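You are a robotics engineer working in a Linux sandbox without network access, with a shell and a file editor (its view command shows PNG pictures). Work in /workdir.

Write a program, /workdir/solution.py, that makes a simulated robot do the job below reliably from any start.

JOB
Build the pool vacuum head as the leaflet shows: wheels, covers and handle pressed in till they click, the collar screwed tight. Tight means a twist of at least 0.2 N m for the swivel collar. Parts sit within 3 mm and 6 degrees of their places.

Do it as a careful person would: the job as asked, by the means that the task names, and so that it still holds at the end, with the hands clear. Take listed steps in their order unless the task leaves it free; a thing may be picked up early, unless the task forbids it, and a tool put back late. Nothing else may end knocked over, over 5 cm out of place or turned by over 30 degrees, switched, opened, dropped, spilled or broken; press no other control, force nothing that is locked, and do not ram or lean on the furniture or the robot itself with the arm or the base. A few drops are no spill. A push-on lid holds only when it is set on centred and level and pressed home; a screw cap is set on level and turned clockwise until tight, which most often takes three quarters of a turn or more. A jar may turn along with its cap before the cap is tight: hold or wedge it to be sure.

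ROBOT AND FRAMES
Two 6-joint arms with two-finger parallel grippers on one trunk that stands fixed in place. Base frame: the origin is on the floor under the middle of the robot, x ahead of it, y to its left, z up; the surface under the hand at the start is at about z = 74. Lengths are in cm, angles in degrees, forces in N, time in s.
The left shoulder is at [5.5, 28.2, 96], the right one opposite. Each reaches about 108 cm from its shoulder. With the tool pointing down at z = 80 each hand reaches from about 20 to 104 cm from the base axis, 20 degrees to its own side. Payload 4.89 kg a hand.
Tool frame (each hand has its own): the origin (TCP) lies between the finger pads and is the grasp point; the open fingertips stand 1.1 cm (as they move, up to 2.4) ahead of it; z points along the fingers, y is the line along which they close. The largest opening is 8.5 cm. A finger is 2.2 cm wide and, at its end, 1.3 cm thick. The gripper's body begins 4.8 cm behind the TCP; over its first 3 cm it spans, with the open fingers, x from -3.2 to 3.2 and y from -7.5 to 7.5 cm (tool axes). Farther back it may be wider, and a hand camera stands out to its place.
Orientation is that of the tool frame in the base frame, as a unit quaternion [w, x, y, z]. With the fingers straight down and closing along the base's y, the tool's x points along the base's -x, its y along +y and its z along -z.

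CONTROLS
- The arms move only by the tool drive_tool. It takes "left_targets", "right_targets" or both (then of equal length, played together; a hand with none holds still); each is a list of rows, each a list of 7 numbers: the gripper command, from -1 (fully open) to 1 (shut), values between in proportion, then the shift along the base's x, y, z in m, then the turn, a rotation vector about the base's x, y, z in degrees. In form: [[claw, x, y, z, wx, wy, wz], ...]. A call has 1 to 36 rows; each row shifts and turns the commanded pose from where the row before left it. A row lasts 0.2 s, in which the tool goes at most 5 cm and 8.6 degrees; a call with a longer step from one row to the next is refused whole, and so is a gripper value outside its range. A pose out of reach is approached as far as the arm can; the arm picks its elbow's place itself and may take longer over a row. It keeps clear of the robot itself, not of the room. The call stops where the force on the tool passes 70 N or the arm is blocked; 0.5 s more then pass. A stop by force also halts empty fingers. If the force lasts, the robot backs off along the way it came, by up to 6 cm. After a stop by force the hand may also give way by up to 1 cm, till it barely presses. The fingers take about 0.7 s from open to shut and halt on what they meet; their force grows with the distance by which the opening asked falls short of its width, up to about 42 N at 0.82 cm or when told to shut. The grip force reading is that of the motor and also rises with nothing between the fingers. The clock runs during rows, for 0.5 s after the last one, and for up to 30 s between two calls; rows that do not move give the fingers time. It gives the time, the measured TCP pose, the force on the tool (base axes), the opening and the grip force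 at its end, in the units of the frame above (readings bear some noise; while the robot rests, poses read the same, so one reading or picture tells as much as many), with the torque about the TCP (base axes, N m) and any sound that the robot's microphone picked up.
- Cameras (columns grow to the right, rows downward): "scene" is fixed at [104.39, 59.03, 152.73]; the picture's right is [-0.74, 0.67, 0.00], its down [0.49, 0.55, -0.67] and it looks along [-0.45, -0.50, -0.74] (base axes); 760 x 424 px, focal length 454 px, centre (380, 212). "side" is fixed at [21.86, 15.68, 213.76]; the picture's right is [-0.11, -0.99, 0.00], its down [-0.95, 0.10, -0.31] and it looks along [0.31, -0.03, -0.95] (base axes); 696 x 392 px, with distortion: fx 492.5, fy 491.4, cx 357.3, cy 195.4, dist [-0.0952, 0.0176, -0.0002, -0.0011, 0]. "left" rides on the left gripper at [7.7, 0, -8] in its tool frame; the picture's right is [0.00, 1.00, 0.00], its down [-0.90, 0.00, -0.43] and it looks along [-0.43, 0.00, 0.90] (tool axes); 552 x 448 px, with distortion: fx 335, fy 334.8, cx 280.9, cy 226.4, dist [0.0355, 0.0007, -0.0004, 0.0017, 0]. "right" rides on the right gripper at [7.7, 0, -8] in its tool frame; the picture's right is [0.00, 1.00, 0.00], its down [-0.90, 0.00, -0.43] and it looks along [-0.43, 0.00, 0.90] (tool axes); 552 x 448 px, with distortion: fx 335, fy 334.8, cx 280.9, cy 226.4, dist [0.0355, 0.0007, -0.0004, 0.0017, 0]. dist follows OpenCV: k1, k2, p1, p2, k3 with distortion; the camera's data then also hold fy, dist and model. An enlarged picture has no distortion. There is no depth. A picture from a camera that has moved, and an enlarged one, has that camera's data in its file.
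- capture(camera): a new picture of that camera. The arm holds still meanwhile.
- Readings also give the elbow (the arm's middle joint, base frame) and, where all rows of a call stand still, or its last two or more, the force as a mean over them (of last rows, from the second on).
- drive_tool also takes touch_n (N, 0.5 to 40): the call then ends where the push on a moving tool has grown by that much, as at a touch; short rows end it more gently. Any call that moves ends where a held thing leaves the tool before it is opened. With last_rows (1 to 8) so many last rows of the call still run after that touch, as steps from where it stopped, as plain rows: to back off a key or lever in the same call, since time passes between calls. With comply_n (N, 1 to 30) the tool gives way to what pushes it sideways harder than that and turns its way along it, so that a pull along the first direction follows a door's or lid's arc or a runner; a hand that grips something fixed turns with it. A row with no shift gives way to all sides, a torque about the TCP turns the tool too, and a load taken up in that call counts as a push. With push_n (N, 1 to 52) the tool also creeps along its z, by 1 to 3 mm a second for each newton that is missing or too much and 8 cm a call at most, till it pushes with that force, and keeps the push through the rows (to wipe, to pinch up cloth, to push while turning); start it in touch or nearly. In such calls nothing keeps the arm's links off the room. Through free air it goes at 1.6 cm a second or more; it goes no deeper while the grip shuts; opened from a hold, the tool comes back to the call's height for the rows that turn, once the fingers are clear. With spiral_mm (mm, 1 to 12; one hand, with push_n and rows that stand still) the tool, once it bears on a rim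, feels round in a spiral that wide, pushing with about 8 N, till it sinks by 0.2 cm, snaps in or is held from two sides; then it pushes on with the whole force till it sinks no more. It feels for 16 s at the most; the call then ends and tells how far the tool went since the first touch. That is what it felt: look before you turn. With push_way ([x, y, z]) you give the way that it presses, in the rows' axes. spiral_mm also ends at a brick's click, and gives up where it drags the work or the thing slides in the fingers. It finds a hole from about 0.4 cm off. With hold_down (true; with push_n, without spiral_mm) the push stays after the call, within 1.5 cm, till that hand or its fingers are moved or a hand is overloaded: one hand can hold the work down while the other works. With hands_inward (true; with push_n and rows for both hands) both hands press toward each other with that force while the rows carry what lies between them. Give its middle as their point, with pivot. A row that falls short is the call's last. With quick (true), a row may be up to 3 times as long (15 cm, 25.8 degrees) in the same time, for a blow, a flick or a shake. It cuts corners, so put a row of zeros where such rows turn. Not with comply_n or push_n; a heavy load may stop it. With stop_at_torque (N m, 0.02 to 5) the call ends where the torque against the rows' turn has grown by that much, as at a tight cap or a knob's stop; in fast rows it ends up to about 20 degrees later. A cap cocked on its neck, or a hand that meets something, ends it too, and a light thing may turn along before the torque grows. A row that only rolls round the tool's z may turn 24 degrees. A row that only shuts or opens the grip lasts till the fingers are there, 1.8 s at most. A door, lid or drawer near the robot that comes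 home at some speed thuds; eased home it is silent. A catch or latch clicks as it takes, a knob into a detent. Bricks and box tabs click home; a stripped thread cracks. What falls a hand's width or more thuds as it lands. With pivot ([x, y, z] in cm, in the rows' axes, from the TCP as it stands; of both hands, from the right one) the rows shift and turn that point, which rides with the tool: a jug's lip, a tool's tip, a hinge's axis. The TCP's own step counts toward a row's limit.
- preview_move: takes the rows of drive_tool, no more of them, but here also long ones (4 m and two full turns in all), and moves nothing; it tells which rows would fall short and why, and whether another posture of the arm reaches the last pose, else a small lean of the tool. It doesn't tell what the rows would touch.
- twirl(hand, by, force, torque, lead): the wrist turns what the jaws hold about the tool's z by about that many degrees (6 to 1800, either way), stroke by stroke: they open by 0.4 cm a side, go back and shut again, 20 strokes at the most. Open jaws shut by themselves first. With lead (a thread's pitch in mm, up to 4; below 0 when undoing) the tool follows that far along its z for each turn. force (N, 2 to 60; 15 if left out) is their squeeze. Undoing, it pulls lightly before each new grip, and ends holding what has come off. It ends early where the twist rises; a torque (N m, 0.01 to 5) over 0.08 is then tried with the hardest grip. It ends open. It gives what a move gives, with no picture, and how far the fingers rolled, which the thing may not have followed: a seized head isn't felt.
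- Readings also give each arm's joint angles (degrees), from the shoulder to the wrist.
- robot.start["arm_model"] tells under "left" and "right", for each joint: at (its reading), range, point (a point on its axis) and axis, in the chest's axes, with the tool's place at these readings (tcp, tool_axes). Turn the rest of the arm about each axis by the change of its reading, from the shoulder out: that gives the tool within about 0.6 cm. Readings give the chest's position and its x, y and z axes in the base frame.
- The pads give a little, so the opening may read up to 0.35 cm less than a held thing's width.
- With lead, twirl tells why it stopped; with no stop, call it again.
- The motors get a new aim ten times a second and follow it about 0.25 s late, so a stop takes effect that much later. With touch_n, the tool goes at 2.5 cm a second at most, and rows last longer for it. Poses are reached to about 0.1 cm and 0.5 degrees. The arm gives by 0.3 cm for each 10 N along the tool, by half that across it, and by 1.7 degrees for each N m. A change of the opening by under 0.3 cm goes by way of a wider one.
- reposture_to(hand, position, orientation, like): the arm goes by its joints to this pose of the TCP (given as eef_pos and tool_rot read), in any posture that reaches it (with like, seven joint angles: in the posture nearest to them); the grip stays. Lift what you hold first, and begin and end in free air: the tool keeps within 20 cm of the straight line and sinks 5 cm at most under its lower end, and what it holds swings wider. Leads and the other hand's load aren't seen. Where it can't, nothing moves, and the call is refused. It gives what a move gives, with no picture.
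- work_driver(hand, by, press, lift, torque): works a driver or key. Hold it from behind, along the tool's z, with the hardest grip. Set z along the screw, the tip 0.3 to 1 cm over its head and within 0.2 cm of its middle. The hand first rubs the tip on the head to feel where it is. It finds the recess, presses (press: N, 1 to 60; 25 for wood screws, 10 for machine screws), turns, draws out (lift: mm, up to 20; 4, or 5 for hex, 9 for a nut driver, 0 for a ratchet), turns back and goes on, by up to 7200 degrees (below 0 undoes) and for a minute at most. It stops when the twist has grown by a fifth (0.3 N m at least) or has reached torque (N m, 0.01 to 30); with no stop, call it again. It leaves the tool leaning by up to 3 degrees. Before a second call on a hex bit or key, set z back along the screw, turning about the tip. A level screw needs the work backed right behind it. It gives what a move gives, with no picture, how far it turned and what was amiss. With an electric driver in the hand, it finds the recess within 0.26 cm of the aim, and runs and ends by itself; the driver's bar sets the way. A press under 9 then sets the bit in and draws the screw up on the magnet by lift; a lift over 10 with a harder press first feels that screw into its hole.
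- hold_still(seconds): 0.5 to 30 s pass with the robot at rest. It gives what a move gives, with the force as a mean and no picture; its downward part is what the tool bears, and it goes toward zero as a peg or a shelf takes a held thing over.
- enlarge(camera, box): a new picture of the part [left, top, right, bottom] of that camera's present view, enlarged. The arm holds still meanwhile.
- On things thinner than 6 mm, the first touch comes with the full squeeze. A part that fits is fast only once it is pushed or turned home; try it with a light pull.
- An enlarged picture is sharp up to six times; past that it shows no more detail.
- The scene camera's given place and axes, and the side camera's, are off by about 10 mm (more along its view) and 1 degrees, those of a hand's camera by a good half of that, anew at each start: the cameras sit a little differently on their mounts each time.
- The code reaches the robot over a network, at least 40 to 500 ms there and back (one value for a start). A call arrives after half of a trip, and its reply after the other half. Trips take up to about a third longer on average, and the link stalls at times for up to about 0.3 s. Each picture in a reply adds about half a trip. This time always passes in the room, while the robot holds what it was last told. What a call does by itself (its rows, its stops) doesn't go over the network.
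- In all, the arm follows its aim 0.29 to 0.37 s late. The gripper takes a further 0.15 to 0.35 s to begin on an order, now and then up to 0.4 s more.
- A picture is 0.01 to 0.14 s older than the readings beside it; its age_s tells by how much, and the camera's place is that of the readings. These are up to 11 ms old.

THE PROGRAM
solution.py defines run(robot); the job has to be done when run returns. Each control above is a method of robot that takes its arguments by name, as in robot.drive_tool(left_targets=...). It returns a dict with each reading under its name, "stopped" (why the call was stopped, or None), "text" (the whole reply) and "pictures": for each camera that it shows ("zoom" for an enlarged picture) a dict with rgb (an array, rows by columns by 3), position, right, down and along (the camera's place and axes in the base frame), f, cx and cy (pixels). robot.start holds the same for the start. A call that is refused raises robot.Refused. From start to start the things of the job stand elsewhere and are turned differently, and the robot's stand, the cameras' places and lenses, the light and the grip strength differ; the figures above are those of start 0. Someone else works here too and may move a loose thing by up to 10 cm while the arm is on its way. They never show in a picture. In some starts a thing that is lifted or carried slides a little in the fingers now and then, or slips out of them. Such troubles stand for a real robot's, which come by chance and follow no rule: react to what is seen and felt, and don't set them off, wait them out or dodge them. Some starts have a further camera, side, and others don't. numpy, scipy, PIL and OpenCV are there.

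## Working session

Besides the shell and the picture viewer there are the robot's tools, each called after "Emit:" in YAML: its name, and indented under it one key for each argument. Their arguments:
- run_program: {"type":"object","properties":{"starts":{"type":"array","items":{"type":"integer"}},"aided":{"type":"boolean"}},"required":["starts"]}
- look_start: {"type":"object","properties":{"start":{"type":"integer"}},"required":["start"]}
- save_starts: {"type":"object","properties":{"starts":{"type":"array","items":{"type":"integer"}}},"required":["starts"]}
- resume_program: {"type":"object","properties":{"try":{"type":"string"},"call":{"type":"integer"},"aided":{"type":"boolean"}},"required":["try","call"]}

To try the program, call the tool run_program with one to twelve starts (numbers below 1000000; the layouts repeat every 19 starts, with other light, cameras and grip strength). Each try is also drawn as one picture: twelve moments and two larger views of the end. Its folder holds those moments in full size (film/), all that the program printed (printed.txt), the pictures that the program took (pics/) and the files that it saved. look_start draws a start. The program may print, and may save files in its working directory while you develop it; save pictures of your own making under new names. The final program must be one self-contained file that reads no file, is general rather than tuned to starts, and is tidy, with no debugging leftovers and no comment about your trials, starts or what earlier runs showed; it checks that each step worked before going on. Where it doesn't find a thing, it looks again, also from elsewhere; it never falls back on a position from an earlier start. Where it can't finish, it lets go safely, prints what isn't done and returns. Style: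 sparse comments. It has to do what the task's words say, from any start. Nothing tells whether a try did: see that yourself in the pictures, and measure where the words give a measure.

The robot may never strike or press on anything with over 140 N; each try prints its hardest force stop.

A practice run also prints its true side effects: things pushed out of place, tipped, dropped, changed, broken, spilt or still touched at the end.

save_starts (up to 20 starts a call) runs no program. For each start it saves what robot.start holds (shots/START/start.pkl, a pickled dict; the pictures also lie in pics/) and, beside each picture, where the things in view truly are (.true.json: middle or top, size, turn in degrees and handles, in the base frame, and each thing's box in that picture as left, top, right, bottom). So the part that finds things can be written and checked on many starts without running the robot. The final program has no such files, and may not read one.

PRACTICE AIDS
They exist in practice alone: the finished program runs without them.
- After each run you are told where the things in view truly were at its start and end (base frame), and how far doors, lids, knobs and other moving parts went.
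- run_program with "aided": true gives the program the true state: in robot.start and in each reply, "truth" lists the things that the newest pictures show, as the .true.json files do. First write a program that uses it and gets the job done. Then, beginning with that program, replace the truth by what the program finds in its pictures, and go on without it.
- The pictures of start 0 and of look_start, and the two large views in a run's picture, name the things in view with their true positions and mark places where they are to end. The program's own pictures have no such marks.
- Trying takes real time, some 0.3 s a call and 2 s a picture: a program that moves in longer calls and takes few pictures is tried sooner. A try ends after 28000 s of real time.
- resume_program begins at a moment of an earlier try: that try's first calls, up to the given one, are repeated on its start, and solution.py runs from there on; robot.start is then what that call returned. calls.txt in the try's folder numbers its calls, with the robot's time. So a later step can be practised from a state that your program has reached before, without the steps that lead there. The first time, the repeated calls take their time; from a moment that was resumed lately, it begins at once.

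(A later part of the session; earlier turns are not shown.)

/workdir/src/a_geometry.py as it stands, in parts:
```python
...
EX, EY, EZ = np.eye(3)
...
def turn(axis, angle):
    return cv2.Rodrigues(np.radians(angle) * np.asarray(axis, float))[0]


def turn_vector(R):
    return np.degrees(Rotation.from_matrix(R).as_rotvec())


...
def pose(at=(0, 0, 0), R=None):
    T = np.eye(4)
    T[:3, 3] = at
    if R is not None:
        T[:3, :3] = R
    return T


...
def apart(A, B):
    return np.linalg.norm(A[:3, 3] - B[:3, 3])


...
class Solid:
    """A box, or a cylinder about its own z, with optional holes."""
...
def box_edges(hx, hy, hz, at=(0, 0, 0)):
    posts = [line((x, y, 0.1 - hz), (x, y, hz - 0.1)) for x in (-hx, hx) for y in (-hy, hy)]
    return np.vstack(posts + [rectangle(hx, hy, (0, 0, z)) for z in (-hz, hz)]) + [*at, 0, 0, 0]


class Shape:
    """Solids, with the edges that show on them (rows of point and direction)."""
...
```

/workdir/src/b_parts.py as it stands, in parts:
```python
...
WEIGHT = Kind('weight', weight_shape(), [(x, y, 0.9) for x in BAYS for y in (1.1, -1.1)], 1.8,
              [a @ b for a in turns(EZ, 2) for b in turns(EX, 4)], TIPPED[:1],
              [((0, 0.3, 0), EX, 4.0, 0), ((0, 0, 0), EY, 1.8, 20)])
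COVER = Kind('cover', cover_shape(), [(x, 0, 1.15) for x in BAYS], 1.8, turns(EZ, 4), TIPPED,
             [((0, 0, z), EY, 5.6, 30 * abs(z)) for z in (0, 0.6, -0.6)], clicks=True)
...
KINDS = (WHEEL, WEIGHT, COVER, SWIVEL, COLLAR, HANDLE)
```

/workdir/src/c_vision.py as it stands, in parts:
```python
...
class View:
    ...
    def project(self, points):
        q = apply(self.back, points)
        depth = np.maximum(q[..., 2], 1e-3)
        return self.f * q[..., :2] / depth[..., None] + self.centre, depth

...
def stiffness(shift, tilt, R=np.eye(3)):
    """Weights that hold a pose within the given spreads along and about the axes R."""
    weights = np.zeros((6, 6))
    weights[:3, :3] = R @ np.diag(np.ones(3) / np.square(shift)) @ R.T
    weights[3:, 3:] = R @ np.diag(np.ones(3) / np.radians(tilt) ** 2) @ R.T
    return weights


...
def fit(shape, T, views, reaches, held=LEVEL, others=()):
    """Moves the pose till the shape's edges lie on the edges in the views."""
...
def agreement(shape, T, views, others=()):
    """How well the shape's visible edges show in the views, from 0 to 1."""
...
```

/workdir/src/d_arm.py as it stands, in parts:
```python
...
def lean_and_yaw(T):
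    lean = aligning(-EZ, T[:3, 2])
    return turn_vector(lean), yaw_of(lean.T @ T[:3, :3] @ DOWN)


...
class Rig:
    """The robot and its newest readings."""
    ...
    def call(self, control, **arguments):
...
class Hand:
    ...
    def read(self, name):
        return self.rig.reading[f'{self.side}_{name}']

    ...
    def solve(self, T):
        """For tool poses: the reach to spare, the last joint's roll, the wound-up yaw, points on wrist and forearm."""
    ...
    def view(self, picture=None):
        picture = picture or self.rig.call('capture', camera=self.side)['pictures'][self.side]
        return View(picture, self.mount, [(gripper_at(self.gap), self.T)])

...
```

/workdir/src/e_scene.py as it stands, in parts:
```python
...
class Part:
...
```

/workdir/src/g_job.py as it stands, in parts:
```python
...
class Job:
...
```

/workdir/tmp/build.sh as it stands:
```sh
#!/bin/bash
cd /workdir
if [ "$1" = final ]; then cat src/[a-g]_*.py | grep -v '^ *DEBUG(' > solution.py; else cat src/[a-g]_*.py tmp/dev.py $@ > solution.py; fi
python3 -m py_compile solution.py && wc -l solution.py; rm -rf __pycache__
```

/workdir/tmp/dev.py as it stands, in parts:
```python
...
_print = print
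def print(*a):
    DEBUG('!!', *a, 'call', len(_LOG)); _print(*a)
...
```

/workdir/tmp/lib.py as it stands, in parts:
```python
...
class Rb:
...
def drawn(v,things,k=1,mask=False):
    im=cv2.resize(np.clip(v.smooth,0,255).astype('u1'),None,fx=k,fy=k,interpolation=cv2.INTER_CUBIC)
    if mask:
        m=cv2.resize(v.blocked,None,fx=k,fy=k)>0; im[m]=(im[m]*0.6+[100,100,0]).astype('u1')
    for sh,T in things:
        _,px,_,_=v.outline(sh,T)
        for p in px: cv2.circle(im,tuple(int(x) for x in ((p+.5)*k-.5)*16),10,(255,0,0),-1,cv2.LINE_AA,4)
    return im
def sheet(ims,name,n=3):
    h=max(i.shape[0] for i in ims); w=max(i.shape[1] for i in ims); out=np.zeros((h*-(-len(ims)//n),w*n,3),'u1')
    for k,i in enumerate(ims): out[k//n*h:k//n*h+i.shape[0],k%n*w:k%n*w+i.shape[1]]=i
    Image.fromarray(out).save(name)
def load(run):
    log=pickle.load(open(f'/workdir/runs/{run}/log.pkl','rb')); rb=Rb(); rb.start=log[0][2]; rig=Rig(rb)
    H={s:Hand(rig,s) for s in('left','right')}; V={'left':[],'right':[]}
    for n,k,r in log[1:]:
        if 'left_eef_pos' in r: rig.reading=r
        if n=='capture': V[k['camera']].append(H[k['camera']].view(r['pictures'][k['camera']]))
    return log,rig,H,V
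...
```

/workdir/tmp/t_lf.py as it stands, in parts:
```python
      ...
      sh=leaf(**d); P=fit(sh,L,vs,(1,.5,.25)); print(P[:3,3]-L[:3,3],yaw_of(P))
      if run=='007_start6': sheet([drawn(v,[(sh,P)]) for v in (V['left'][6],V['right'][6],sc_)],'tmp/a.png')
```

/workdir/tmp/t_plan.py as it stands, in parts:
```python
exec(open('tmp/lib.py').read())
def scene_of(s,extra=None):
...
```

```bash
cd /workdir && grep -v '^seed' runs/008_start0/debug.txt | cut -c1-170 | head -150
```

```text
calibrated left [55.04  7.1  75.4 ] -91.49 [-0.19  0.1  -1.02] [0.77 0.78 0.65 0.76]
calibrated right [55.06  7.18 75.43] -91.91 [-0.33  0.22 -0.39] [0.8  0.79 0.69 0.75]
fixture [92.06 15.18 74.03] 0.0 0.71
fixture [64.06 36.18 74.03] 90.0 0.85
wheel left [77.78 17.51 76.03] cost 8.6 lean 0.0 t 55.1 call 37
  refine [0.57 0.57] [0.03 0.05] 0.58
  gap 3.9 [ 0.12 -0.02 -0.01]
  plate 0.71 [-0.02 -0.08  0.02] 0.43
  held [0.81 0.76 0.76] [-0.06 -0.02  0.    0.    0.    0.19] [-0.08 -0.01  0.05  0.    0.89  0.19]
  lowered [-0.    0.02  0.02] [-0.4, 0.7, -0.2] snap
  plate 0.74 [ 0.   -0.01  0.02] -0.03
  seated 0.54 0.01 0.02
wheel left [49.7  45.6  76.03] cost 4.57 lean 0.0 t 91.9 call 50
  refine [0.55 0.55] [-0.   -0.02] -0.77
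  gap 3.93 [ 0.11 -0.04  0.05]
  plate 0.69 [-0.01  0.02  0.  ] 0.05
  held [0.78 0.72 0.72] [-0.02 -0.02 -0.    0.    0.   -0.1 ] [-0.03 -0.02  0.02 -0.    0.45 -0.01]
  lowered [ 0.1  -0.05 -0.01] [-1.2, 0.3, 0.9] snap
  plate 0.69 [ 0.05 -0.08  0.  ] 0.12
  seated 0.53 0.01 0.18
wheel left [86.47 14.94 76.03] cost 16.34 lean 0.0 t 117.6 call 62
  refine [0.61 0.61] [0.05 0.09] -2.3
  gap 3.92 [-0.05 -0.01  0.08]
  plate 0.75 [ 0.01 -0.01  0.01] 0.02
  held [0.74 0.69 0.68] [ 0.15 -0.01 -0.   -0.    0.   -0.02] [ 0.14 -0.01  0.02 -0.    0.58 -0.02]
  lowered [ 0.01 -0.01  0.  ] [0.1, -0.4, 0.2] snap
  plate 0.75 [-0.    0.02  0.01] 0.0
  seated 0.53 0.01 0.32
wheel left [73.    2.31 76.03] cost 13.13 lean 0.0 t 142.8 call 74
  refine [0.56 0.56] [-0.    0.03] 0.12
  gap 3.92 [-0.12  0.08  0.13]
  plate 0.75 [-0.02  0.01  0.  ] -0.12
  held [0.73 0.68 0.68] [ 0.08  0.    0.   -0.   -0.    0.22] [0.07 0.   0.02 0.   0.59 0.22]
  lowered [-0.02  0.02 -0.02] [-0.5, -0.3, -0.2] snap
  plate 0.72 [0.01 0.08 0.01] 0.08
  seated 0.53 0.02 0.22
weight left [79.51 -6.25 74.93] cost 6.1 lean 0.0 t 167.8 call 86
  refine [0.51 0.51] [0.05 0.08] -0.2
  gap 3.98 [ 0.13  0.06 -0.01]
  plate 0.79 [ 0.04 -0.02 -0.  ] 0.07
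  held [0.68 0.65 0.7 ] [-0.01 -0.02 -0.   -0.   -0.    0.57] [-0.32 -0.02  0.34 -0.03 -2.12  0.04]
  lowered [ 0.05  0.08 -0.32] [-0.8, -0.2, 0.5] 
  plate 0.79 [-0.12  0.02 -0.02] 0.36
  seated 0.45 0.03 0.65
weight left [ 70.93 -17.92  74.93] cost 8.08 lean 0.0 t 191.0 call 98
  refine [0.49 0.49] [0.11 0.05] 0.17
  gap 4.0 [ 0.2   0.02 -0.06]
  plate 0.8 [-0.02  0.01 -0.02] -0.03
  held [0.67 0.71 0.59] [ 0.08 -0.05  0.   -0.01 -0.    1.36] [-0.05 -0.08  0.18  0.01 -0.76  1.32]
  lowered [-0.02 -0.    0.37] [0.8, -0.3, 0.4] 
  plate 0.8 [ 0.03 -0.01 -0.01] 0.02
  held [0.77 0.72 0.6 ] [-0.07 -0.01 -0.    0.01  0.   -1.01] [-0.09 -0.    0.03  0.02 -0.39 -1.02]
  lowered [-0.06  0.03  0.38] [0.8, 0.1, 0.2] 
  plate 0.79 [ 0.    0.01 -0.  ] -0.02
  held [0.76 0.72 0.72] [ 0.01  0.01  0.   -0.   -0.    0.09] [-0.05  0.    0.08  0.01 -0.49  0.07]
  lowered [0.08 0.07 0.21] [-0.3, -0.4, -1.2] 
  plate 0.8 [-0.05 -0.02 -0.02] 0.11
  seated 0.48 0.08 0.86
weight left [ 65.84 -15.14  74.93] cost 5.05 lean 0.0 t 228.1 call 120
  refine [0.39 0.39] [-0.03 -0.02] -2.18
  gap 4.02 [ 0.14 -0.12  0.05]
  plate 0.77 [ 0.02 -0.   -0.02] 0.07
  held [0.67 0.72 0.73] [ 0.03 -0.14 -0.    0.    0.   -0.56] [-0.2  -0.06  0.28  0.01 -1.91 -0.02]
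  lowered [-0.   -0.09  0.28] [-0.1, 0.2, 1.0] 
  plate 0.77 [-0.02  0.01 -0.01] 0.03
  held [0.74 0.7  0.7 ] [ 0.02  0.    0.    0.01 -0.   -0.15] [ 0.08 -0.01 -0.07  0.    0.03 -0.15]
  lowered [-0.03  0.11  0.28] [0.1, -0.1, 0.8] 
  plate 0.76 [ 0.02  0.02 -0.01] 0.0
  held [0.77 0.72 0.72] [-0.04 -0.01 -0.    0.   -0.   -0.06] [-0.01 -0.02 -0.05  0.   -0.24 -0.06]
  lowered [ 0.12 -0.08 -0.24] [0.1, 0.2, 0.5] 
  plate 0.74 [-0.07 -0.02 -0.01] -0.04
  seated 0.43 0.12 0.76
weight right [ 81.36 -18.73  74.93] cost 12.35 lean 0.0 t 265.9 call 142
  refine [0.57 0.58] [0.02 0.27] -0.63
  gap 4.01 [-0.04  0.03 -0.06]
  plate 0.84 [0.1  0.12 0.  ] -0.55
  held [0.69 0.72 0.72] [-0.02  0.06  0.    0.   -0.    0.11] [-0.17  0.03  0.21  0.   -0.41  0.11]
  lowered [ 0.01 -0.04  0.37] [0.5, 0.2, -0.6] 
  plate 0.82 [-0.   -0.01  0.02] 0.02
  held [0.76 0.71 0.72] [ 0.01 -0.02  0.    0.    0.   -0.24] [ -0.82   0.    -0.04   0.01 -29.45  -0.02]
  lowered [-0.11 -0.14  0.4 ] [1.0, -0.4, 0.4] 
  plate 0.81 [-0.   -0.01  0.02] -0.02
  held [0.71 0.64 0.57] [ 0.02 -0.01  0.   -0.   -0.    0.31] [ 0.   -0.01  0.   -0.   -0.9   0.31]
  lowered [-0.02 -0.02  0.41] [-0.1, -0.3, 1.0] 
  plate 0.82 [0.   0.01 0.03] -0.02
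  held [0.77 0.72 0.72] [-0.03  0.01 -0.    0.    0.   -0.17] [-0.09 -0.01  0.08  0.   -0.55 -0.17]
  lowered [-0.12 -0.04  0.39] [0.6, 0.1, 0.6] 
!! weight: it would not go in call 168
  held [0.78 0.73 0.73] [ 0.01 -0.    0.    0.    0.   -0.21] [ 0.02 -0.   -0.01  0.   -1.07 -0.01]
weight right [70.02 -1.78 74.93] cost 8.02 lean 0.0 t 324.9 call 175
  refine [0.54 0.55] [-0.23 -0.  ] -0.18
  gap 4.02 [ 0.12  0.07 -0.08]
  plate 0.82 [ 0.   -0.01  0.03] 0.03
  held [0.66 0.73 0.63] [ 0.07  0.03  0.   -0.   -0.    0.93] [-0.1  -0.01  0.2  -0.   -1.44  0.91]
  lowered [-0.1  -0.09  0.4 ] [0.4, -0.3, -0.1] 
  plate 0.81 [0.   0.01 0.03] -0.01
  held [0.75 0.68 0.67] [-0.03  0.01 -0.    0.01 -0.   -0.31] [-0.01  0.01 -0.02  0.    0.24 -0.3 ]
  lowered [-0.01 -0.02  0.4 ] [0.9, -1.0, 0.9] 
  plate 0.81 [ 0.02 -0.02  0.02] 0.01
  held [0.7  0.65 0.69] [ 0.01 -0.01  0.    0.    0.   -0.01] [  0.13   0.    -1.41   0.01 -27.99  -0.02]
  lowered [-0.02 -0.12  0.39] [0.3, -0.7, 0.4] 
  plate 0.83 [-0.04  0.    0.03] -0.02
  held [0.76 0.7  0.69] [ 0.03  0.02  0.   -0.    0.    0.09] [ 0.01  0.02  0.04 -0.    0.16  0.08]
  lowered [ 0.09 -0.07 -0.15] [1.2, 0.0, 0.9] 
  plate 0.8 [ 0.01 -0.01  0.02] -0.05
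  seated 0.44 0.03 0.99
cover right [ 69.42 -38.58  75.18] cost 2.37 lean 0.0 t 366.3 call 202
  refine [0.65 0.65] [0.12 0.05] 0.09
  gap 5.52 [0.1  0.02 0.01]
  plate 0.8 [-0.14  0.03  0.01] -0.07
  held [0.74 0.82 0.83] [-0.08 -0.01 -0.   -0.   -0.    0.38] [-0.14  0.03  0.13 -0.   -0.36  0.05]
  lowered [-0.07  0.03 -0.12] [-0.4, 0.1, -4.0] snap
  plate 0.83 [-0.12  0.01  0.02] 0.28
  seated 0.73 0.01 0.12
cover right [ 61.24 -25.34  75.18] cost 2.08 lean 0.0 t 389.7 call 214
  refine [0.72 0.72] [0.07 0.04] -1.72
  gap 5.54 [ 0.03 -0.01  0.1 ]
  plate 0.8 [ 0.11 -0.01  0.02] 0.05
  held [0.77 0.81 0.8 ] [-0.02 -0.01  0.    0.   -0.01  0.61] [-0.09  0.03  0.12  0.   -0.3   0.59]
  lowered [-0.04 -0.03 -0.14] [0.9, 0.4, -2.8] snap
  plate 0.8 [-0.05 -0.05  0.03] -0.15
  seated 0.74 0.01 0.08
swivel left [69.93 22.32 76.03] cost 3.13 lean 0.0 t 410.8 call 226
  refine [0.76 0.76] [-0.1   0.04] 0.55
  gap 3.69 [-0.02  0.07  0.04]
  plate 0.79 [-0.08 -0.08  0.01] 0.45
  held [0.83 0.77 0.77] [ 0.03 -0.07 -0.   -0.01  0.01 -5.29] [-0.   -0.07  0.04 -0.05  0.06 -5.29]
  lowered [-0.05 -0.04 -0.05] [0.1, -0.2, 0.9] 
  plate 0.77 [-0.01 -0.01  0.  ] -0.05
  seated 0.79 0.08 0.0
collar left [72.45  9.62 74.94] cost 4.15 lean 0.0 t 435.6 call 239
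  refine [0.58 0.58] [-0.03  0.04] -8.14
  gap 5.88 [ 0.01 -0.05 -0.06]
  plate 0.78 [0.02 0.01 0.  ] 0.01
  held [0.65 0.61 0.61] [-0.04 -0.06  0.   -0.02  0.03  8.31] [-0.02 -0.06  0.01 -0.    1.49  0.  ]
  plate 0.77 [ 0.01 -0.01  0.01] -0.03
  held [0.65 0.62 0.62] [-0.01 -0.01 -0.   -0.03  0.03 -7.84] [ 0.01 -0.01  0.    0.    1.25 -0.  ]
  plate 0.78 [-0.01 -0.01  0.01] 0.06
  held [0.66 0.6  0.61] [-0.01 -0.01  0.   -0.01  0.03  7.21] [ 0.01 -0.01 -0.    0.01  1.14 -0.  ]
!! collar: it could not be lined up with its seat call 250
  held [0.66 0.63 0.62] [ 0.01 -0.02 -0.    0.01 -0.    4.7 ] [ 0.07 -0.03 -0.05  0.06  1.3   4.7 ]
collar left [72.74  7.09 74.94] cost 4.06 lean 0.0 t 462.6 call 257
  refine [0.6  0.61] [-0.14  0.13] 5.84
  gap 5.85 [-0.06  0.07  0.02]
  plate 0.78 [-0.01 -0.01  0.  ] -0.01
  held [0.67 0.63 0.63] [-0.05 -0.11  0.    0.02  0.03  7.65] [ 0.04 -0.11 -0.06  0.15  2.14  7.65]
  plate 0.76 [0.01 0.02 0.01] -0.04
  held [0.66 0.64 0.64] [ -0.01   0.01   0.     0.01   0.07 -12.31] [ 0.09  0.01 -0.08 -0.    2.16  0.  ]
  plate 0.75 [-0.01  0.01 -0.01] -0.01
  held [0.63 0.61 0.63] [ 0.    0.02  0.    0.    0.05 -8.76] [ 0.1   0.02 -0.08 -0.    2.23  0.  ]
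```

```bash
cd /workdir && grep -v '^seed' runs/008_start0/debug.txt | cut -c1-170 | sed -n '151,162p'; echo; grep -v '^seed' runs/008_start5/debug.txt | grep -v '  plate\|refine' | cut -c1-150 | head -120
```

```text
!! collar: it could not be lined up with its seat call 268
  held [0.67 0.63 0.6 ] [ 0.04 -0.01 -0.   -0.01 -0.   -6.45] [ 0.12 -0.01 -0.06 -0.11  1.66 -6.45]
collar left [72.74  7.11 74.94] cost 4.13 lean 0.0 t 488.1 call 275
  refine [0.62 0.62] [0.04 0.02] -4.95
  gap 5.88 [ 0.02  0.04 -0.14]
  plate 0.79 [-0.02 -0.02  0.  ] 0.03
  held [0.64 0.62 0.62] [ 0.04 -0.08  0.    0.    0.   -1.74] [ 0.09 -0.08 -0.03 -0.04  2.34 -1.74]
  lowered [-0.06 -0.06  0.71] [-0.6, 0.2, -0.7] 
screw here 284
!! Traceback (most recent call last):
  File "solution.py", line 1563, in run
    try: _run(w)

calibrated left [ 66.22 -21.74  75.41] -89.9 [-0.11  0.21  1.75] [0.73 0.77 0.67 0.72]
calibrated right [ 66.33 -21.8   75.4 ] -89.97 [-0.29  0.36  0.43] [0.7  0.73 0.61 0.73]
fixture [101.33 -14.8   74.  ] 0.0 0.69
fixture [73.33  6.2  74.  ] 90.0 0.9
wheel right [78.94 -3.82 76.  ] cost 5.58 lean 0.0 t 63.7 call 37
  gap 3.95 [-0.06  0.14 -0.01]
  held [0.73 0.68 0.67] [ 0.05 -0.   -0.   -0.    0.   -0.25] [ 0.03 -0.    0.04 -0.    0.48 -0.25]
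  lowered [-0.04 -0.03  0.01] [0.8, 1.7, -0.6] snap
  seated 0.53 0.0 0.05
wheel right [58.85  2.65 76.  ] cost 5.33 lean 0.0 t 101.2 call 49
  gap 3.9 [ 0.03 -0.04 -0.01]
  held [0.72 0.67 0.67] [-0.02 -0.05 -0.    0.    0.   -0.36] [-0.02 -0.05  0.01 -0.    0.33 -0.37]
  lowered [ 0.06 -0.04 -0.02] [1.0, -0.2, 0.9] snap
  seated 0.55 0.0 0.13
wheel left [74.25 21.02 76.  ] cost 8.58 lean 0.0 t 128.0 call 61
  gap 3.9 [-0.06 -0.01  0.09]
  held [0.7  0.65 0.64] [ 0.02  0.01  0.    0.   -0.   -0.35] [ 0.    0.01  0.03  0.    0.39 -0.35]
  lowered [0.03 0.04 0.01] [-0.6, 0.0, 0.3] snap
  seated 0.61 0.02 0.01
wheel right [90.2 -4.5 76. ] cost 13.93 lean 12.0 t 158.5 call 74
  gap 4.0 [0.01 0.09 0.02]
  held [0.76 0.71 0.7 ] [-0.    0.07 -0.   -0.    0.    0.05] [ 0.01  0.07 -0.01  0.    0.38  0.05]
  lowered [ 0.06 -0.01 -0.02] [-0.2, 0.2, 1.6] snap
  seated 0.54 0.03 0.46
weight right [ 60.3  -57.96  74.9 ] cost 5.72 lean 0.0 t 188.6 call 87
  gap 3.99 [ 0.03  0.03 -0.01]
  held [0.68 0.63 0.69] [ 0.04 -0.05  0.   -0.   -0.   -0.51] [-0.33 -0.02  0.41  0.03  2.46 -0.04]
  lowered [ 0.06 -0.12  0.22] [-0.2, -0.4, -0.3] 
  seated 0.65 0.11 0.28
weight right [ 55.69 -24.69  74.9 ] cost 8.29 lean 0.0 t 211.6 call 99
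  gap 4.01 [-0.04  0.03  0.05]
  held [0.73 0.67 0.63] [-0.02  0.14 -0.    0.   -0.   -0.21] [-0.01  0.14 -0.02  0.   -0.42 -0.22]
  lowered [ 0.01  0.01 -0.  ] [1.1, 0.0, 0.8] 
  seated 0.63 0.12 0.11
weight right [ 61.48 -45.01  74.9 ] cost 4.63 lean 0.0 t 234.1 call 111
  gap 4.02 [-0.07 -0.07  0.13]
  held [0.61 0.7  0.67] [-0.01  0.02  0.   -0.    0.   -0.27] [-0.23  0.07  0.39 -0.01  1.67 -0.26]
  lowered [-0.02 -0.1   0.24] [0.7, 0.7, 0.9] 
  seated 0.5 0.03 0.46
weight right [ 85.65 -27.07  74.9 ] cost 14.88 lean 0.0 t 256.4 call 123
  gap 3.96 [ 0.11 -0.01  0.16]
  held [0.62 0.7  0.54] [ 0.01  0.06 -0.   -0.    0.    0.05] [-0.2   0.02  0.23  0.   -2.61  0.04]
  lowered [0.06 0.08 0.33] [-0.6, 0.0, -0.2] 
  held [0.72 0.66 0.36] [-0.02  0.02 -0.    0.01  0.   -0.13] [-0.01  0.02 -0.01  0.    0.12 -0.13]
  lowered [0.01 0.02 0.34] [-0.2, 0.6, 0.6] 
  held [0.7  0.64 0.63] [ 0.04 -0.03  0.   -0.    0.    0.01] [ 0.04 -0.03  0.02 -0.    0.09  0.01]
  lowered [0.04 0.01 0.34] [-0.2, 0.1, 1.3] 
  held [0.72 0.66 0.59] [-0.   -0.02 -0.    0.    0.   -0.05] [-0.02 -0.02  0.02  0.   -0.03 -0.05]
  lowered [-0.02  0.02  0.33] [0.3, 0.4, -0.1] 
!! weight: it would not go in call 148
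  held [0.75 0.7  0.62] [-0.05  0.05 -0.   -0.    0.    0.06] [-0.01  0.05 -0.06 -0.    0.04  0.06]
weight right [ 69.28 -45.73  74.9 ] cost 8.01 lean 0.0 t 318.6 call 155
  gap 3.98 [-0.05  0.03 -0.07]
  held [0.62 0.73 0.59] [ 0.08  0.1   0.   -0.   -0.    0.33] [-0.11  0.06  0.21 -0.01 -2.32  0.34]
  lowered [-0.09 -0.02  0.35] [0.5, -0.3, -0.4] 
  held [0.7  0.65 0.5 ] [-0.04 -0.04 -0.   -0.   -0.    0.03] [-0.05 -0.04  0.01 -0.   -0.02  0.03]
  lowered [0.05 0.07 0.34] [1.8, 0.3, -0.2] 
  held [0.71 0.66 0.7 ] [ 0.01  0.02  0.    0.    0.   -0.05] [  0.16   0.    -1.43   0.01 -26.86  -0.02]
  lowered [-0.03 -0.07 -0.17] [0.4, 0.8, 0.2] 
  seated 0.59 0.1 0.58
cover right [ 83.45 -57.9   75.15] cost 2.05 lean 0.0 t 355.3 call 177
  gap 5.56 [ 0.07 -0.12 -0.01]
  held [0.69 0.83 0.83] [ 0.03  0.08  0.    0.   -0.   -0.49] [-0.03  0.05  0.16  0.07 -0.66 -0.12]
  lowered [ 0.05  0.01 -0.14] [0.9, -0.2, -1.6] snap
  seated 0.73 0.02 0.46
cover right [ 90.68 -36.21  75.14] cost 11.61 lean 0.0 t 379.7 call 189
  gap 5.55 [ 0.    0.03 -0.03]
  held [0.69 0.81 0.8 ] [ 0.   -0.02  0.   -0.   -0.    0.56] [-0.04  0.01  0.12  0.03  0.68  0.47]
  lowered [0.08 0.01 0.25] [0.6, 0.3, 0.3] 
  press 10 [0.07 0.01 0.24] [-0.3, 0.2, 1.1] 
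  press 20 [0.09 0.01 0.21] [0.7, 0.5, 2.8] 
  press 30 [ 0.08  0.   -0.05] [-0.9, 1.8, 2.8] 
  seated 0.8 0.1 0.38
swivel right [ 96.83 -23.47  76.  ] cost 17.06 lean 10.0 t 412.2 call 204
  gap 3.69 [-0.13  0.04 -0.14]
!! swivel: this grasp does not reach the seat call 209
  held [0.74 0.7  0.69] [ 0.02  0.04 -0.    1.62  0.02  9.32] [0.   0.04 0.02 1.61 0.23 9.32]
swivel right [ 90.08 -39.73  76.  ] cost 0.17 lean 0.0 t 436.8 call 216
  gap 3.69 [-0.04 -0.04 -0.06]
  held [0.81 0.75 0.75] [-0.01  0.02  0.    0.01  0.02 -7.16] [-0.04  0.02  0.03 -0.04  0.22  0.  ]
  held [0.8  0.74 0.74] [-0.01  0.03  0.   -0.01 -0.01  2.71] [-0.02  0.03  0.02 -0.05  0.21  0.  ]
  lowered [ 0.    0.01 -0.05] [0.8, -0.3, -0.1] 
  seated 0.72 0.02 0.0
collar right [ 82.17 -19.01  74.91] cost 4.12 lean 0.0 t 458.8 call 230
  gap 5.9 [ 0.06 -0.01  0.01]
  held [0.6 0.6 0.6] [ 0.01  0.03 -0.    0.    0.06  9.94] [0.02 0.03 0.01 0.19 2.26 9.94]
  held [0.62 0.61 0.6 ] [-0.    0.06 -0.    0.    0.06 10.33] [ 0.04  0.05 -0.05  0.2   2.3  10.33]
  held [0.63 0.62 0.62] [ 0.01 -0.03 -0.   -0.    0.   -0.87] [ 0.08 -0.03 -0.05 -0.01  2.12  0.  ]
  lowered [-0.06 -0.07  0.68] [0.6, -0.4, 0.4] 
screw here 243
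!! Traceback (most recent call last):
  File "solution.py", line 1563, in run
    try: _run(w)
         ~~~~^^^
  File "solution.py", line 1527, in run
    job.build()
    ~~~~~~~~~^^
  File "solution.py", line 1516, in build
    self.advance(kind)
    ~~~~~~~~~~~~^^^^^^
  File "solution.py", line 1480, in advance
    self.insert(plan.hand, seat)
    ~~~~~~~~~~~^^^^^^^^^^^^^^^^^
  File "solution.py", line 1431, in insert
    return self.screw(hand, goal)
           ~~~~~~~~~~^^^^^^^^^^^^
  File "solution.py", line 1439, in screw
    raise SystemExit
SystemExit
 call 243
```

```bash
cd /workdir && cat >> tmp/lib.py <<'EOF'

KN={k.name:k for k in KINDS}
def replay(run):
    """yields (index, hand, view, reply) for each capture, with final mounts"""
    log=pickle.load(open(f'/workdir/runs/{run}/log.pkl','rb')); st=pickle.load(open(f'/workdir/runs/{run}/state.pkl','rb'))
    rb=Rb(); rb.start=log[0][2]; rig=Rig(rb); H={s:Hand(rig,s) for s in('left','right')}
    for s in H: H[s].mount[:]=st['hands'][s]['mount']
    for i,(n,k,r) in enumerate(log):
        if 'left_eef_pos' in r: rig.reading=r
        if n=='capture' and k['camera'] in H: yield i,H[k['camera']],(lambda h=H[k['camera']],p=r['pictures'][k['camera']]:h.view(p)),r
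def true_parts(r):
    return [(KN[t['name'].split()[-1]],pose(t['centre'],turn(EZ,t['yaw'])),t) for t in r.get('truth') or [] if t['name'].split()[-1] in KN]
def crop(v,things,point,half=70,k=4):
    im=drawn(v,things,k); c=(v.project(point)[0]*k).astype(int); im=np.pad(im,((400,400),(400,400),(0,0)))
    return im[c[1]+400-half*k:c[1]+400+half*k,c[0]+400-half*k:c[0]+400+half*k]
EOF
cat > tmp/t_held.py <<'EOF'
exec(open('tmp/lib.py').read())
ims=[]
for run,idx in (('008_start0',(87,)),('008_start5',(88,))):
  n=0
  for i,h,v,r in replay(run):
    near=[(k,T,t) for k,T,t in true_parts(r) if apart(T,h.T)<3 and k in (WEIGHT,COVER)]
    if near:
        k,T,t=near[0]; n+=1
        if n in (1,) or (k is COVER and len(ims)%2==1):
            v=v(); T=fit(k.shape,T,[v],(.15,.1)); ims+= [np.hstack([crop(v,[],T[:3,3],95,2),crop(v,[(k.shape,T)],T[:3,3],95,2)])]
sheet(ims,'tmp/a.png',2)
EOF
python3 tmp/t_held.py
```

```text
(no output)
```

View /workdir/tmp/a.png

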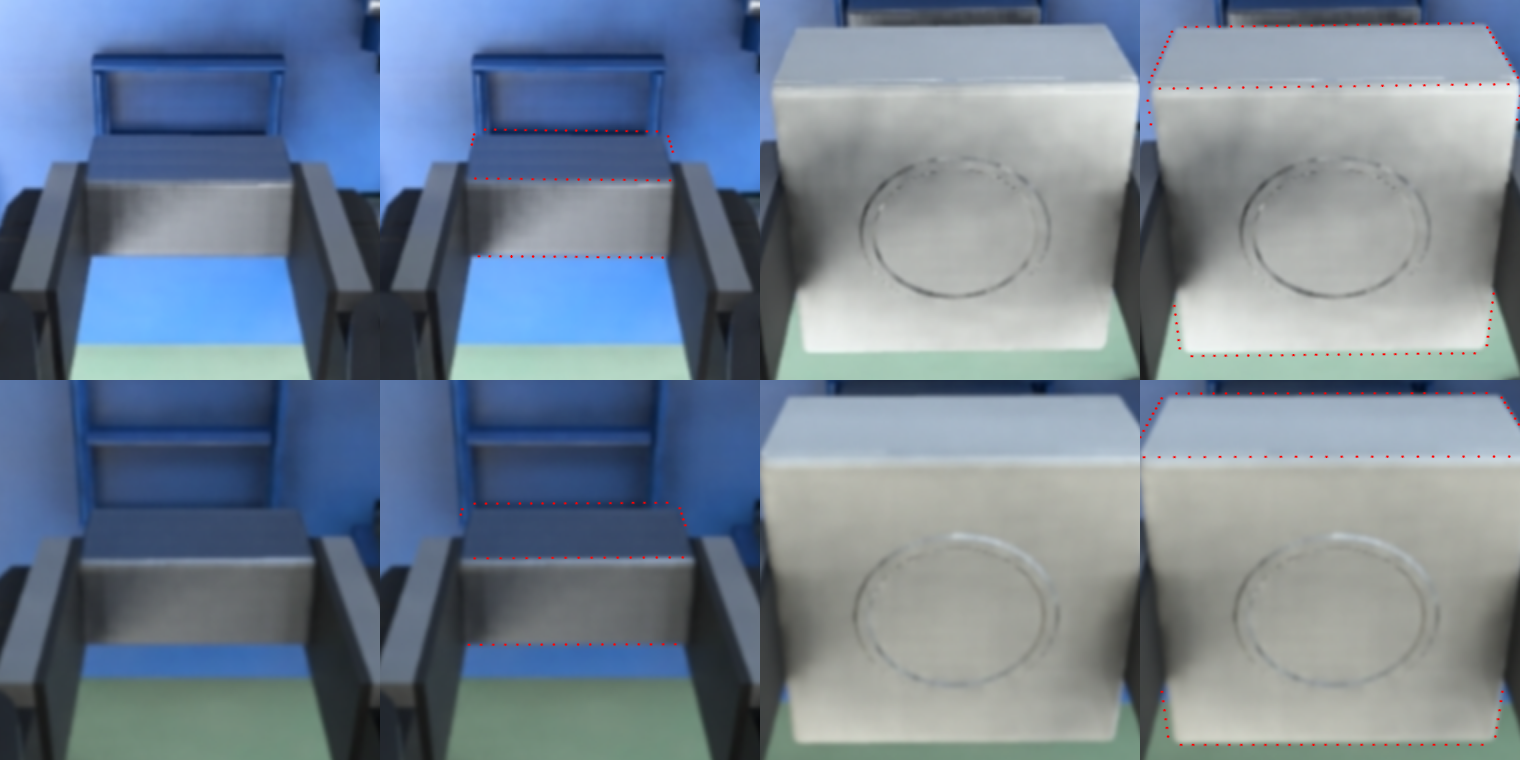

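```bash
cd /workdir && cat > tmp/t_shr.py <<'EOF'
exec(open('tmp/lib.py').read())
data={WEIGHT:[],COVER:[]}
for run in ('008_start0','008_start5'):
  for i,h,v,r in replay(run):
    near=[(k,T,t) for k,T,t in true_parts(r) if apart(T,h.T)<3 and k in (WEIGHT,COVER)]
    if near: data[near[0][0]].append((near[0][1],v(),h.T[:3,:3]))
for k,dims in ((WEIGHT,(2,.9,.9)),(COVER,(2.8,2.8,1.15))):
  for e in (0,.02,.03,.04,.05,.06):
    sh=Shape(k.shape.solids,[box_edges(*(d-e for d in dims))]); sh.solids=[Solid([d-e for d in dims])]
    out=[]
    for T,v,R in data[k]:
        A=fit(sh,T,[v],(.2,.15,.1)); B=fit(sh,A,[v],(.15,.1,.1),stiffness((.5,.5,.5),(.3,10,3),R))
        out.append([agreement(sh,A,[v]),agreement(sh,B,[v]),*((A[:3,3]-T[:3,3])@R)[:2],*((B[:3,3]-T[:3,3])@R),turn_vector(B[:3,:3]@T[:3,:3].T)@R[:,1]])
    print(k.name,e,len(out),np.mean(out,0).round(2),np.std(out,0).round(2))
EOF
python3 tmp/t_shr.py
cat > tmp/resume.py <<'EOF'


def restore(robot, run):
    log = _pickle.load(open(f'/workdir/runs/{run}/log.pkl', 'rb')); st = _pickle.load(open(f'/workdir/runs/{run}/state.pkl', 'rb'))
    now = robot.start; robot.start = log[0][2]; job = Job(robot); job.rig.reading = now if 'left_eef_pos' in now else [r for n, k, r in log if 'left_eef_pos' in r][-1]
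    K = {k.name: k for k in KINDS}; sc = job.scene
    sc.plate, sc.top = st['plate'], st['top']; sc.fixtures = [(globals()[n], T, p) for n, T, p in st['fixtures']]
    sc.loose = [Part(K[n], T) for n, T in st['loose']]; sc.fitted = [Part(K[n], T) for n, T in st['fitted']]
    for h in job.hands:
        d = st['hands'][h.side]; h.mount[:] = d['mount']; h.opening, h.aim, h.width = d['opening'], d['aim'], d['width']
        h.part = d['part'] and Part(K[d['part'][0]], d['part'][1])
        if h.side == st['mover']: job.rig.mover = h
    return job
def rep(h, tag, r=None):
    r = r or h.rig.reading
    _print(tag, 't', r['t'], h.T[:3, 3].round(2), 'yaw %.1f' % lean_and_yaw(h.T)[1], 'F', h.read('ft_force'), 'M', h.read('ft_torque'), 'gap', h.gap, r.get('heard') or '', (r['stopped'] or '')[:200])
def tr(h):
    r = h.rig.call('capture', camera=h.side)
    _print('   truth', [(t['name'].split()[-1], t['centre'], t['yaw'], t['tilt']) for t in r['truth'] if t['name'].split()[-1] in ('collar', 'plate', 'swivel')])
EOF
cat > tmp/ex5.py <<'EOF'
def _run(robot):
    job = restore(robot, '008_start0'); h = job.rig.mover
    rep(h, 'start'); tr(h); _print('joints', h.read('joint angles'), h.solve(h.T).roll)
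    for k in range(3):
        r = h.rig.call('twirl', hand=h.side, by=720, force=25, torque=0.35, lead=3)
        rep(h, 'twirl'); _print({k: v for k, v in r.items() if not k.startswith(('left_', 'right_', 'chest')) and k not in ('pictures', 'truth', 'text')}); tr(h)
EOF
tmp/build.sh tmp/resume.py tmp/ex5.py; tail -3 runs/008_start0/calls.txt
```

```text
weight 0 27 [ 0.62  0.68 -0.06 -0.   -0.13 -0.01  0.1   0.03] [0.04 0.04 0.05 0.06 0.12 0.06 0.12 1.05]
weight 0.02 27 [ 0.68  0.7  -0.07 -0.01 -0.08 -0.01  0.01 -0.78] [0.03 0.03 0.05 0.05 0.07 0.06 0.06 0.92]
weight 0.03 27 [ 0.67  0.7  -0.07 -0.01 -0.02 -0.01 -0.07 -0.63] [0.04 0.03 0.05 0.05 0.08 0.06 0.06 0.94]
weight 0.04 27 [ 0.65  0.69 -0.06 -0.01  0.04 -0.01 -0.16 -0.64] [0.04 0.03 0.05 0.05 0.08 0.06 0.07 0.95]
weight 0.05 27 [ 0.6   0.68 -0.05 -0.02  0.1  -0.01 -0.25 -0.82] [0.04 0.03 0.05 0.05 0.08 0.06 0.08 0.9 ]
weight 0.06 27 [ 0.55  0.67 -0.04 -0.02  0.14 -0.01 -0.31 -0.88] [0.03 0.04 0.04 0.06 0.07 0.06 0.09 0.88]
cover 0 4 [ 0.7   0.82 -0.07  0.02 -0.12  0.05  0.11 -0.12] [0.06 0.01 0.03 0.02 0.04 0.01 0.05 0.41]
cover 0.02 4 [ 0.79  0.82 -0.05  0.04 -0.06  0.04  0.02 -0.1 ] [0.02 0.01 0.03 0.01 0.04 0.01 0.05 0.35]
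cover 0.03 4 [ 0.79  0.82 -0.04  0.05 -0.03  0.04 -0.02 -0.07] [0.05 0.01 0.03 0.02 0.04 0.01 0.05 0.35]
cover 0.04 4 [ 0.76  0.82 -0.03  0.05 -0.    0.04 -0.07 -0.06] [0.07 0.02 0.03 0.02 0.04 0.01 0.05 0.32]
cover 0.05 4 [ 0.71  0.82 -0.02  0.03  0.03  0.04 -0.11 -0.05] [0.07 0.02 0.02 0.02 0.04 0.01 0.05 0.28]
cover 0.06 4 [ 0.64  0.82 -0.01  0.03  0.06  0.04 -0.15 -0.02] [0.07 0.02 0.02 0.02 0.04 0.01 0.05 0.29]
1597 solution.py
281 498.0 s capture
282 499.5 s drive_tool
283 507.3 s drive_tool
```

Emit:
resume_program:
  try: "008_start0"
  call: 283
  aided: true

```text
start 0: the program ran to its end; ended at 504 s after 7 calls; force stops 0; side effects: none; picture: runs/009_start0/film.png
truly, at the start (base frame, cm): vacuum plate middle [55.0, 7.2, 75.8], turned -91.0 degrees; steel weight middle [79.5, -6.1, 74.9], turned 128.0 degrees; steel weight middle [71.0, -17.8, 74.9], turned -96.0 degrees; steel weight middle [81.4, -18.5, 74.9], turned 179.0 degrees; steel weight middle [65.9, -15.1, 74.9], turned 20.0 degrees; hose swivel middle [69.8, 22.4, 76.0], turned -139.0 degrees; vacuum wheel middle [77.8, 17.6, 76.0], turned 165.0 degrees; vacuum wheel middle [49.7, 45.7, 76.0], turned 126.0 degrees; vacuum wheel middle [73.0, 2.4, 76.0], turned -178.0 degrees; vacuum wheel middle [86.5, 15.1, 76.0], turned -36.0 degrees; weight cover middle [61.3, -25.3, 75.1], turned 172.0 degrees; weight cover middle [69.5, -38.5, 75.1], turned -24.0 degrees; swivel collar middle [72.4, 9.7, 74.9], turned -71.0 degrees; pole handle middle [48.9, 29.2, 79.9], turned 121.0 degrees; parts holder middle [63.8, 36.0, 74.6], turned -90.0 degrees
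truly, at the end (base frame, cm): vacuum plate middle [55.1, 7.1, 75.8], turned -91.0 degrees; steel weight middle [54.0, 15.4, 76.6], turned 89.0 degrees; steel weight middle [60.2, 15.2, 76.3], turned -75.0 degrees; steel weight middle [56.1, -1.1, 76.6], turned 91.0 degrees; steel weight middle [65.9, -15.1, 74.9], turned 20.0 degrees; hose swivel middle [57.6, 7.1, 78.8], turned -138.0 degrees; vacuum wheel middle [50.8, -6.8, 76.1], turned 89.0 degrees; vacuum wheel middle [58.8, -6.9, 76.1], turned 88.0 degrees; vacuum wheel middle [59.3, 21.1, 76.1], turned -91.0 degrees; vacuum wheel middle [51.3, 21.2, 76.1], turned 89.0 degrees; weight cover middle [54.9, -1.2, 76.9], turned 179.0 degrees; weight cover middle [55.1, 15.5, 76.9], turned -1.0 degrees; swivel collar middle [73.1, 5.1, 74.9], turned -69.0 degrees; pole handle middle [48.9, 29.2, 79.9], turned 121.0 degrees; leaflet middle [101.6, 15.8, 87.3], turned -91.0 degrees; parts holder middle [63.8, 36.0, 74.6], turned -90.0 degrees
start t 496.8 [72.54  7.35 78.22] yaw 8.4 F [-0.2, -0.4, 0.3] M [0.0, 0.01, -0.01] gap 0.01  
   truth [('plate', [55.1, 7.1, 75.8], -91.0, 0), ('swivel', [57.6, 7.1, 78.8], -138.0, 10), ('collar', [73.1, 5.1, 74.9], -69.0, 0)]
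joints [17.2, 47.6, 0.0, 77.1, 125.2, 89.7, 25.6] -25.535938336534876
twirl t 499.3 [72.53  7.35 78.21] yaw 8.4 F [-0.3, -0.1, 1.0] M [-0.04, 0.02, 0.01] gap 0.01  the jaws are shut, and hold nothing
{'stopped': 'the jaws are shut, and hold nothing', 't': 499.3, 'fingers rolled': 0.0, 'strokes': 0}
   truth [('plate', [55.1, 7.1, 75.8], -91.0, 0), ('swivel', [57.6, 7.1, 78.8], -138.0, 10), ('collar', [73.1, 5.1, 74.9], -69.0, 0)]
twirl t 501.6 [72.53  7.35 78.21] yaw 8.4 F [-0.4, 0.1, -1.1] M [0.01, 0.02, 0.0] gap 0.01  the jaws are shut, and hold nothing
{'stopped': 'the jaws are shut, and hold nothing', 't': 501.6, 'fingers rolled': 0.0, 'strokes': 0}
   truth [('plate', [55.1, 7.1, 75.8], -91.0, 0), ('swivel', [57.6, 7.1, 78.8], -138.0, 10), ('collar', [73.1, 5.1, 74.9], -69.0, 0)]
twirl t 504.0 [72.53  7.35 78.21] yaw 8.4 F [-0.4, -0.8, 0.2] M [0.0, -0.02, -0.01] gap 0.01  the jaws are shut, and hold nothing
{'stopped': 'the jaws are shut, and hold nothing', 't': 504.0, 'fingers rolled': 0.0, 'strokes': 0}
   truth [('plate', [55.1, 7.1, 75.8], -91.0, 0), ('swivel', [57.6, 7.1, 78.8], -138.0, 10), ('collar', [73.1, 5.1, 74.9], -69.0, 0)]
calls 8 cpu 0 wall 12 t 504.0
```

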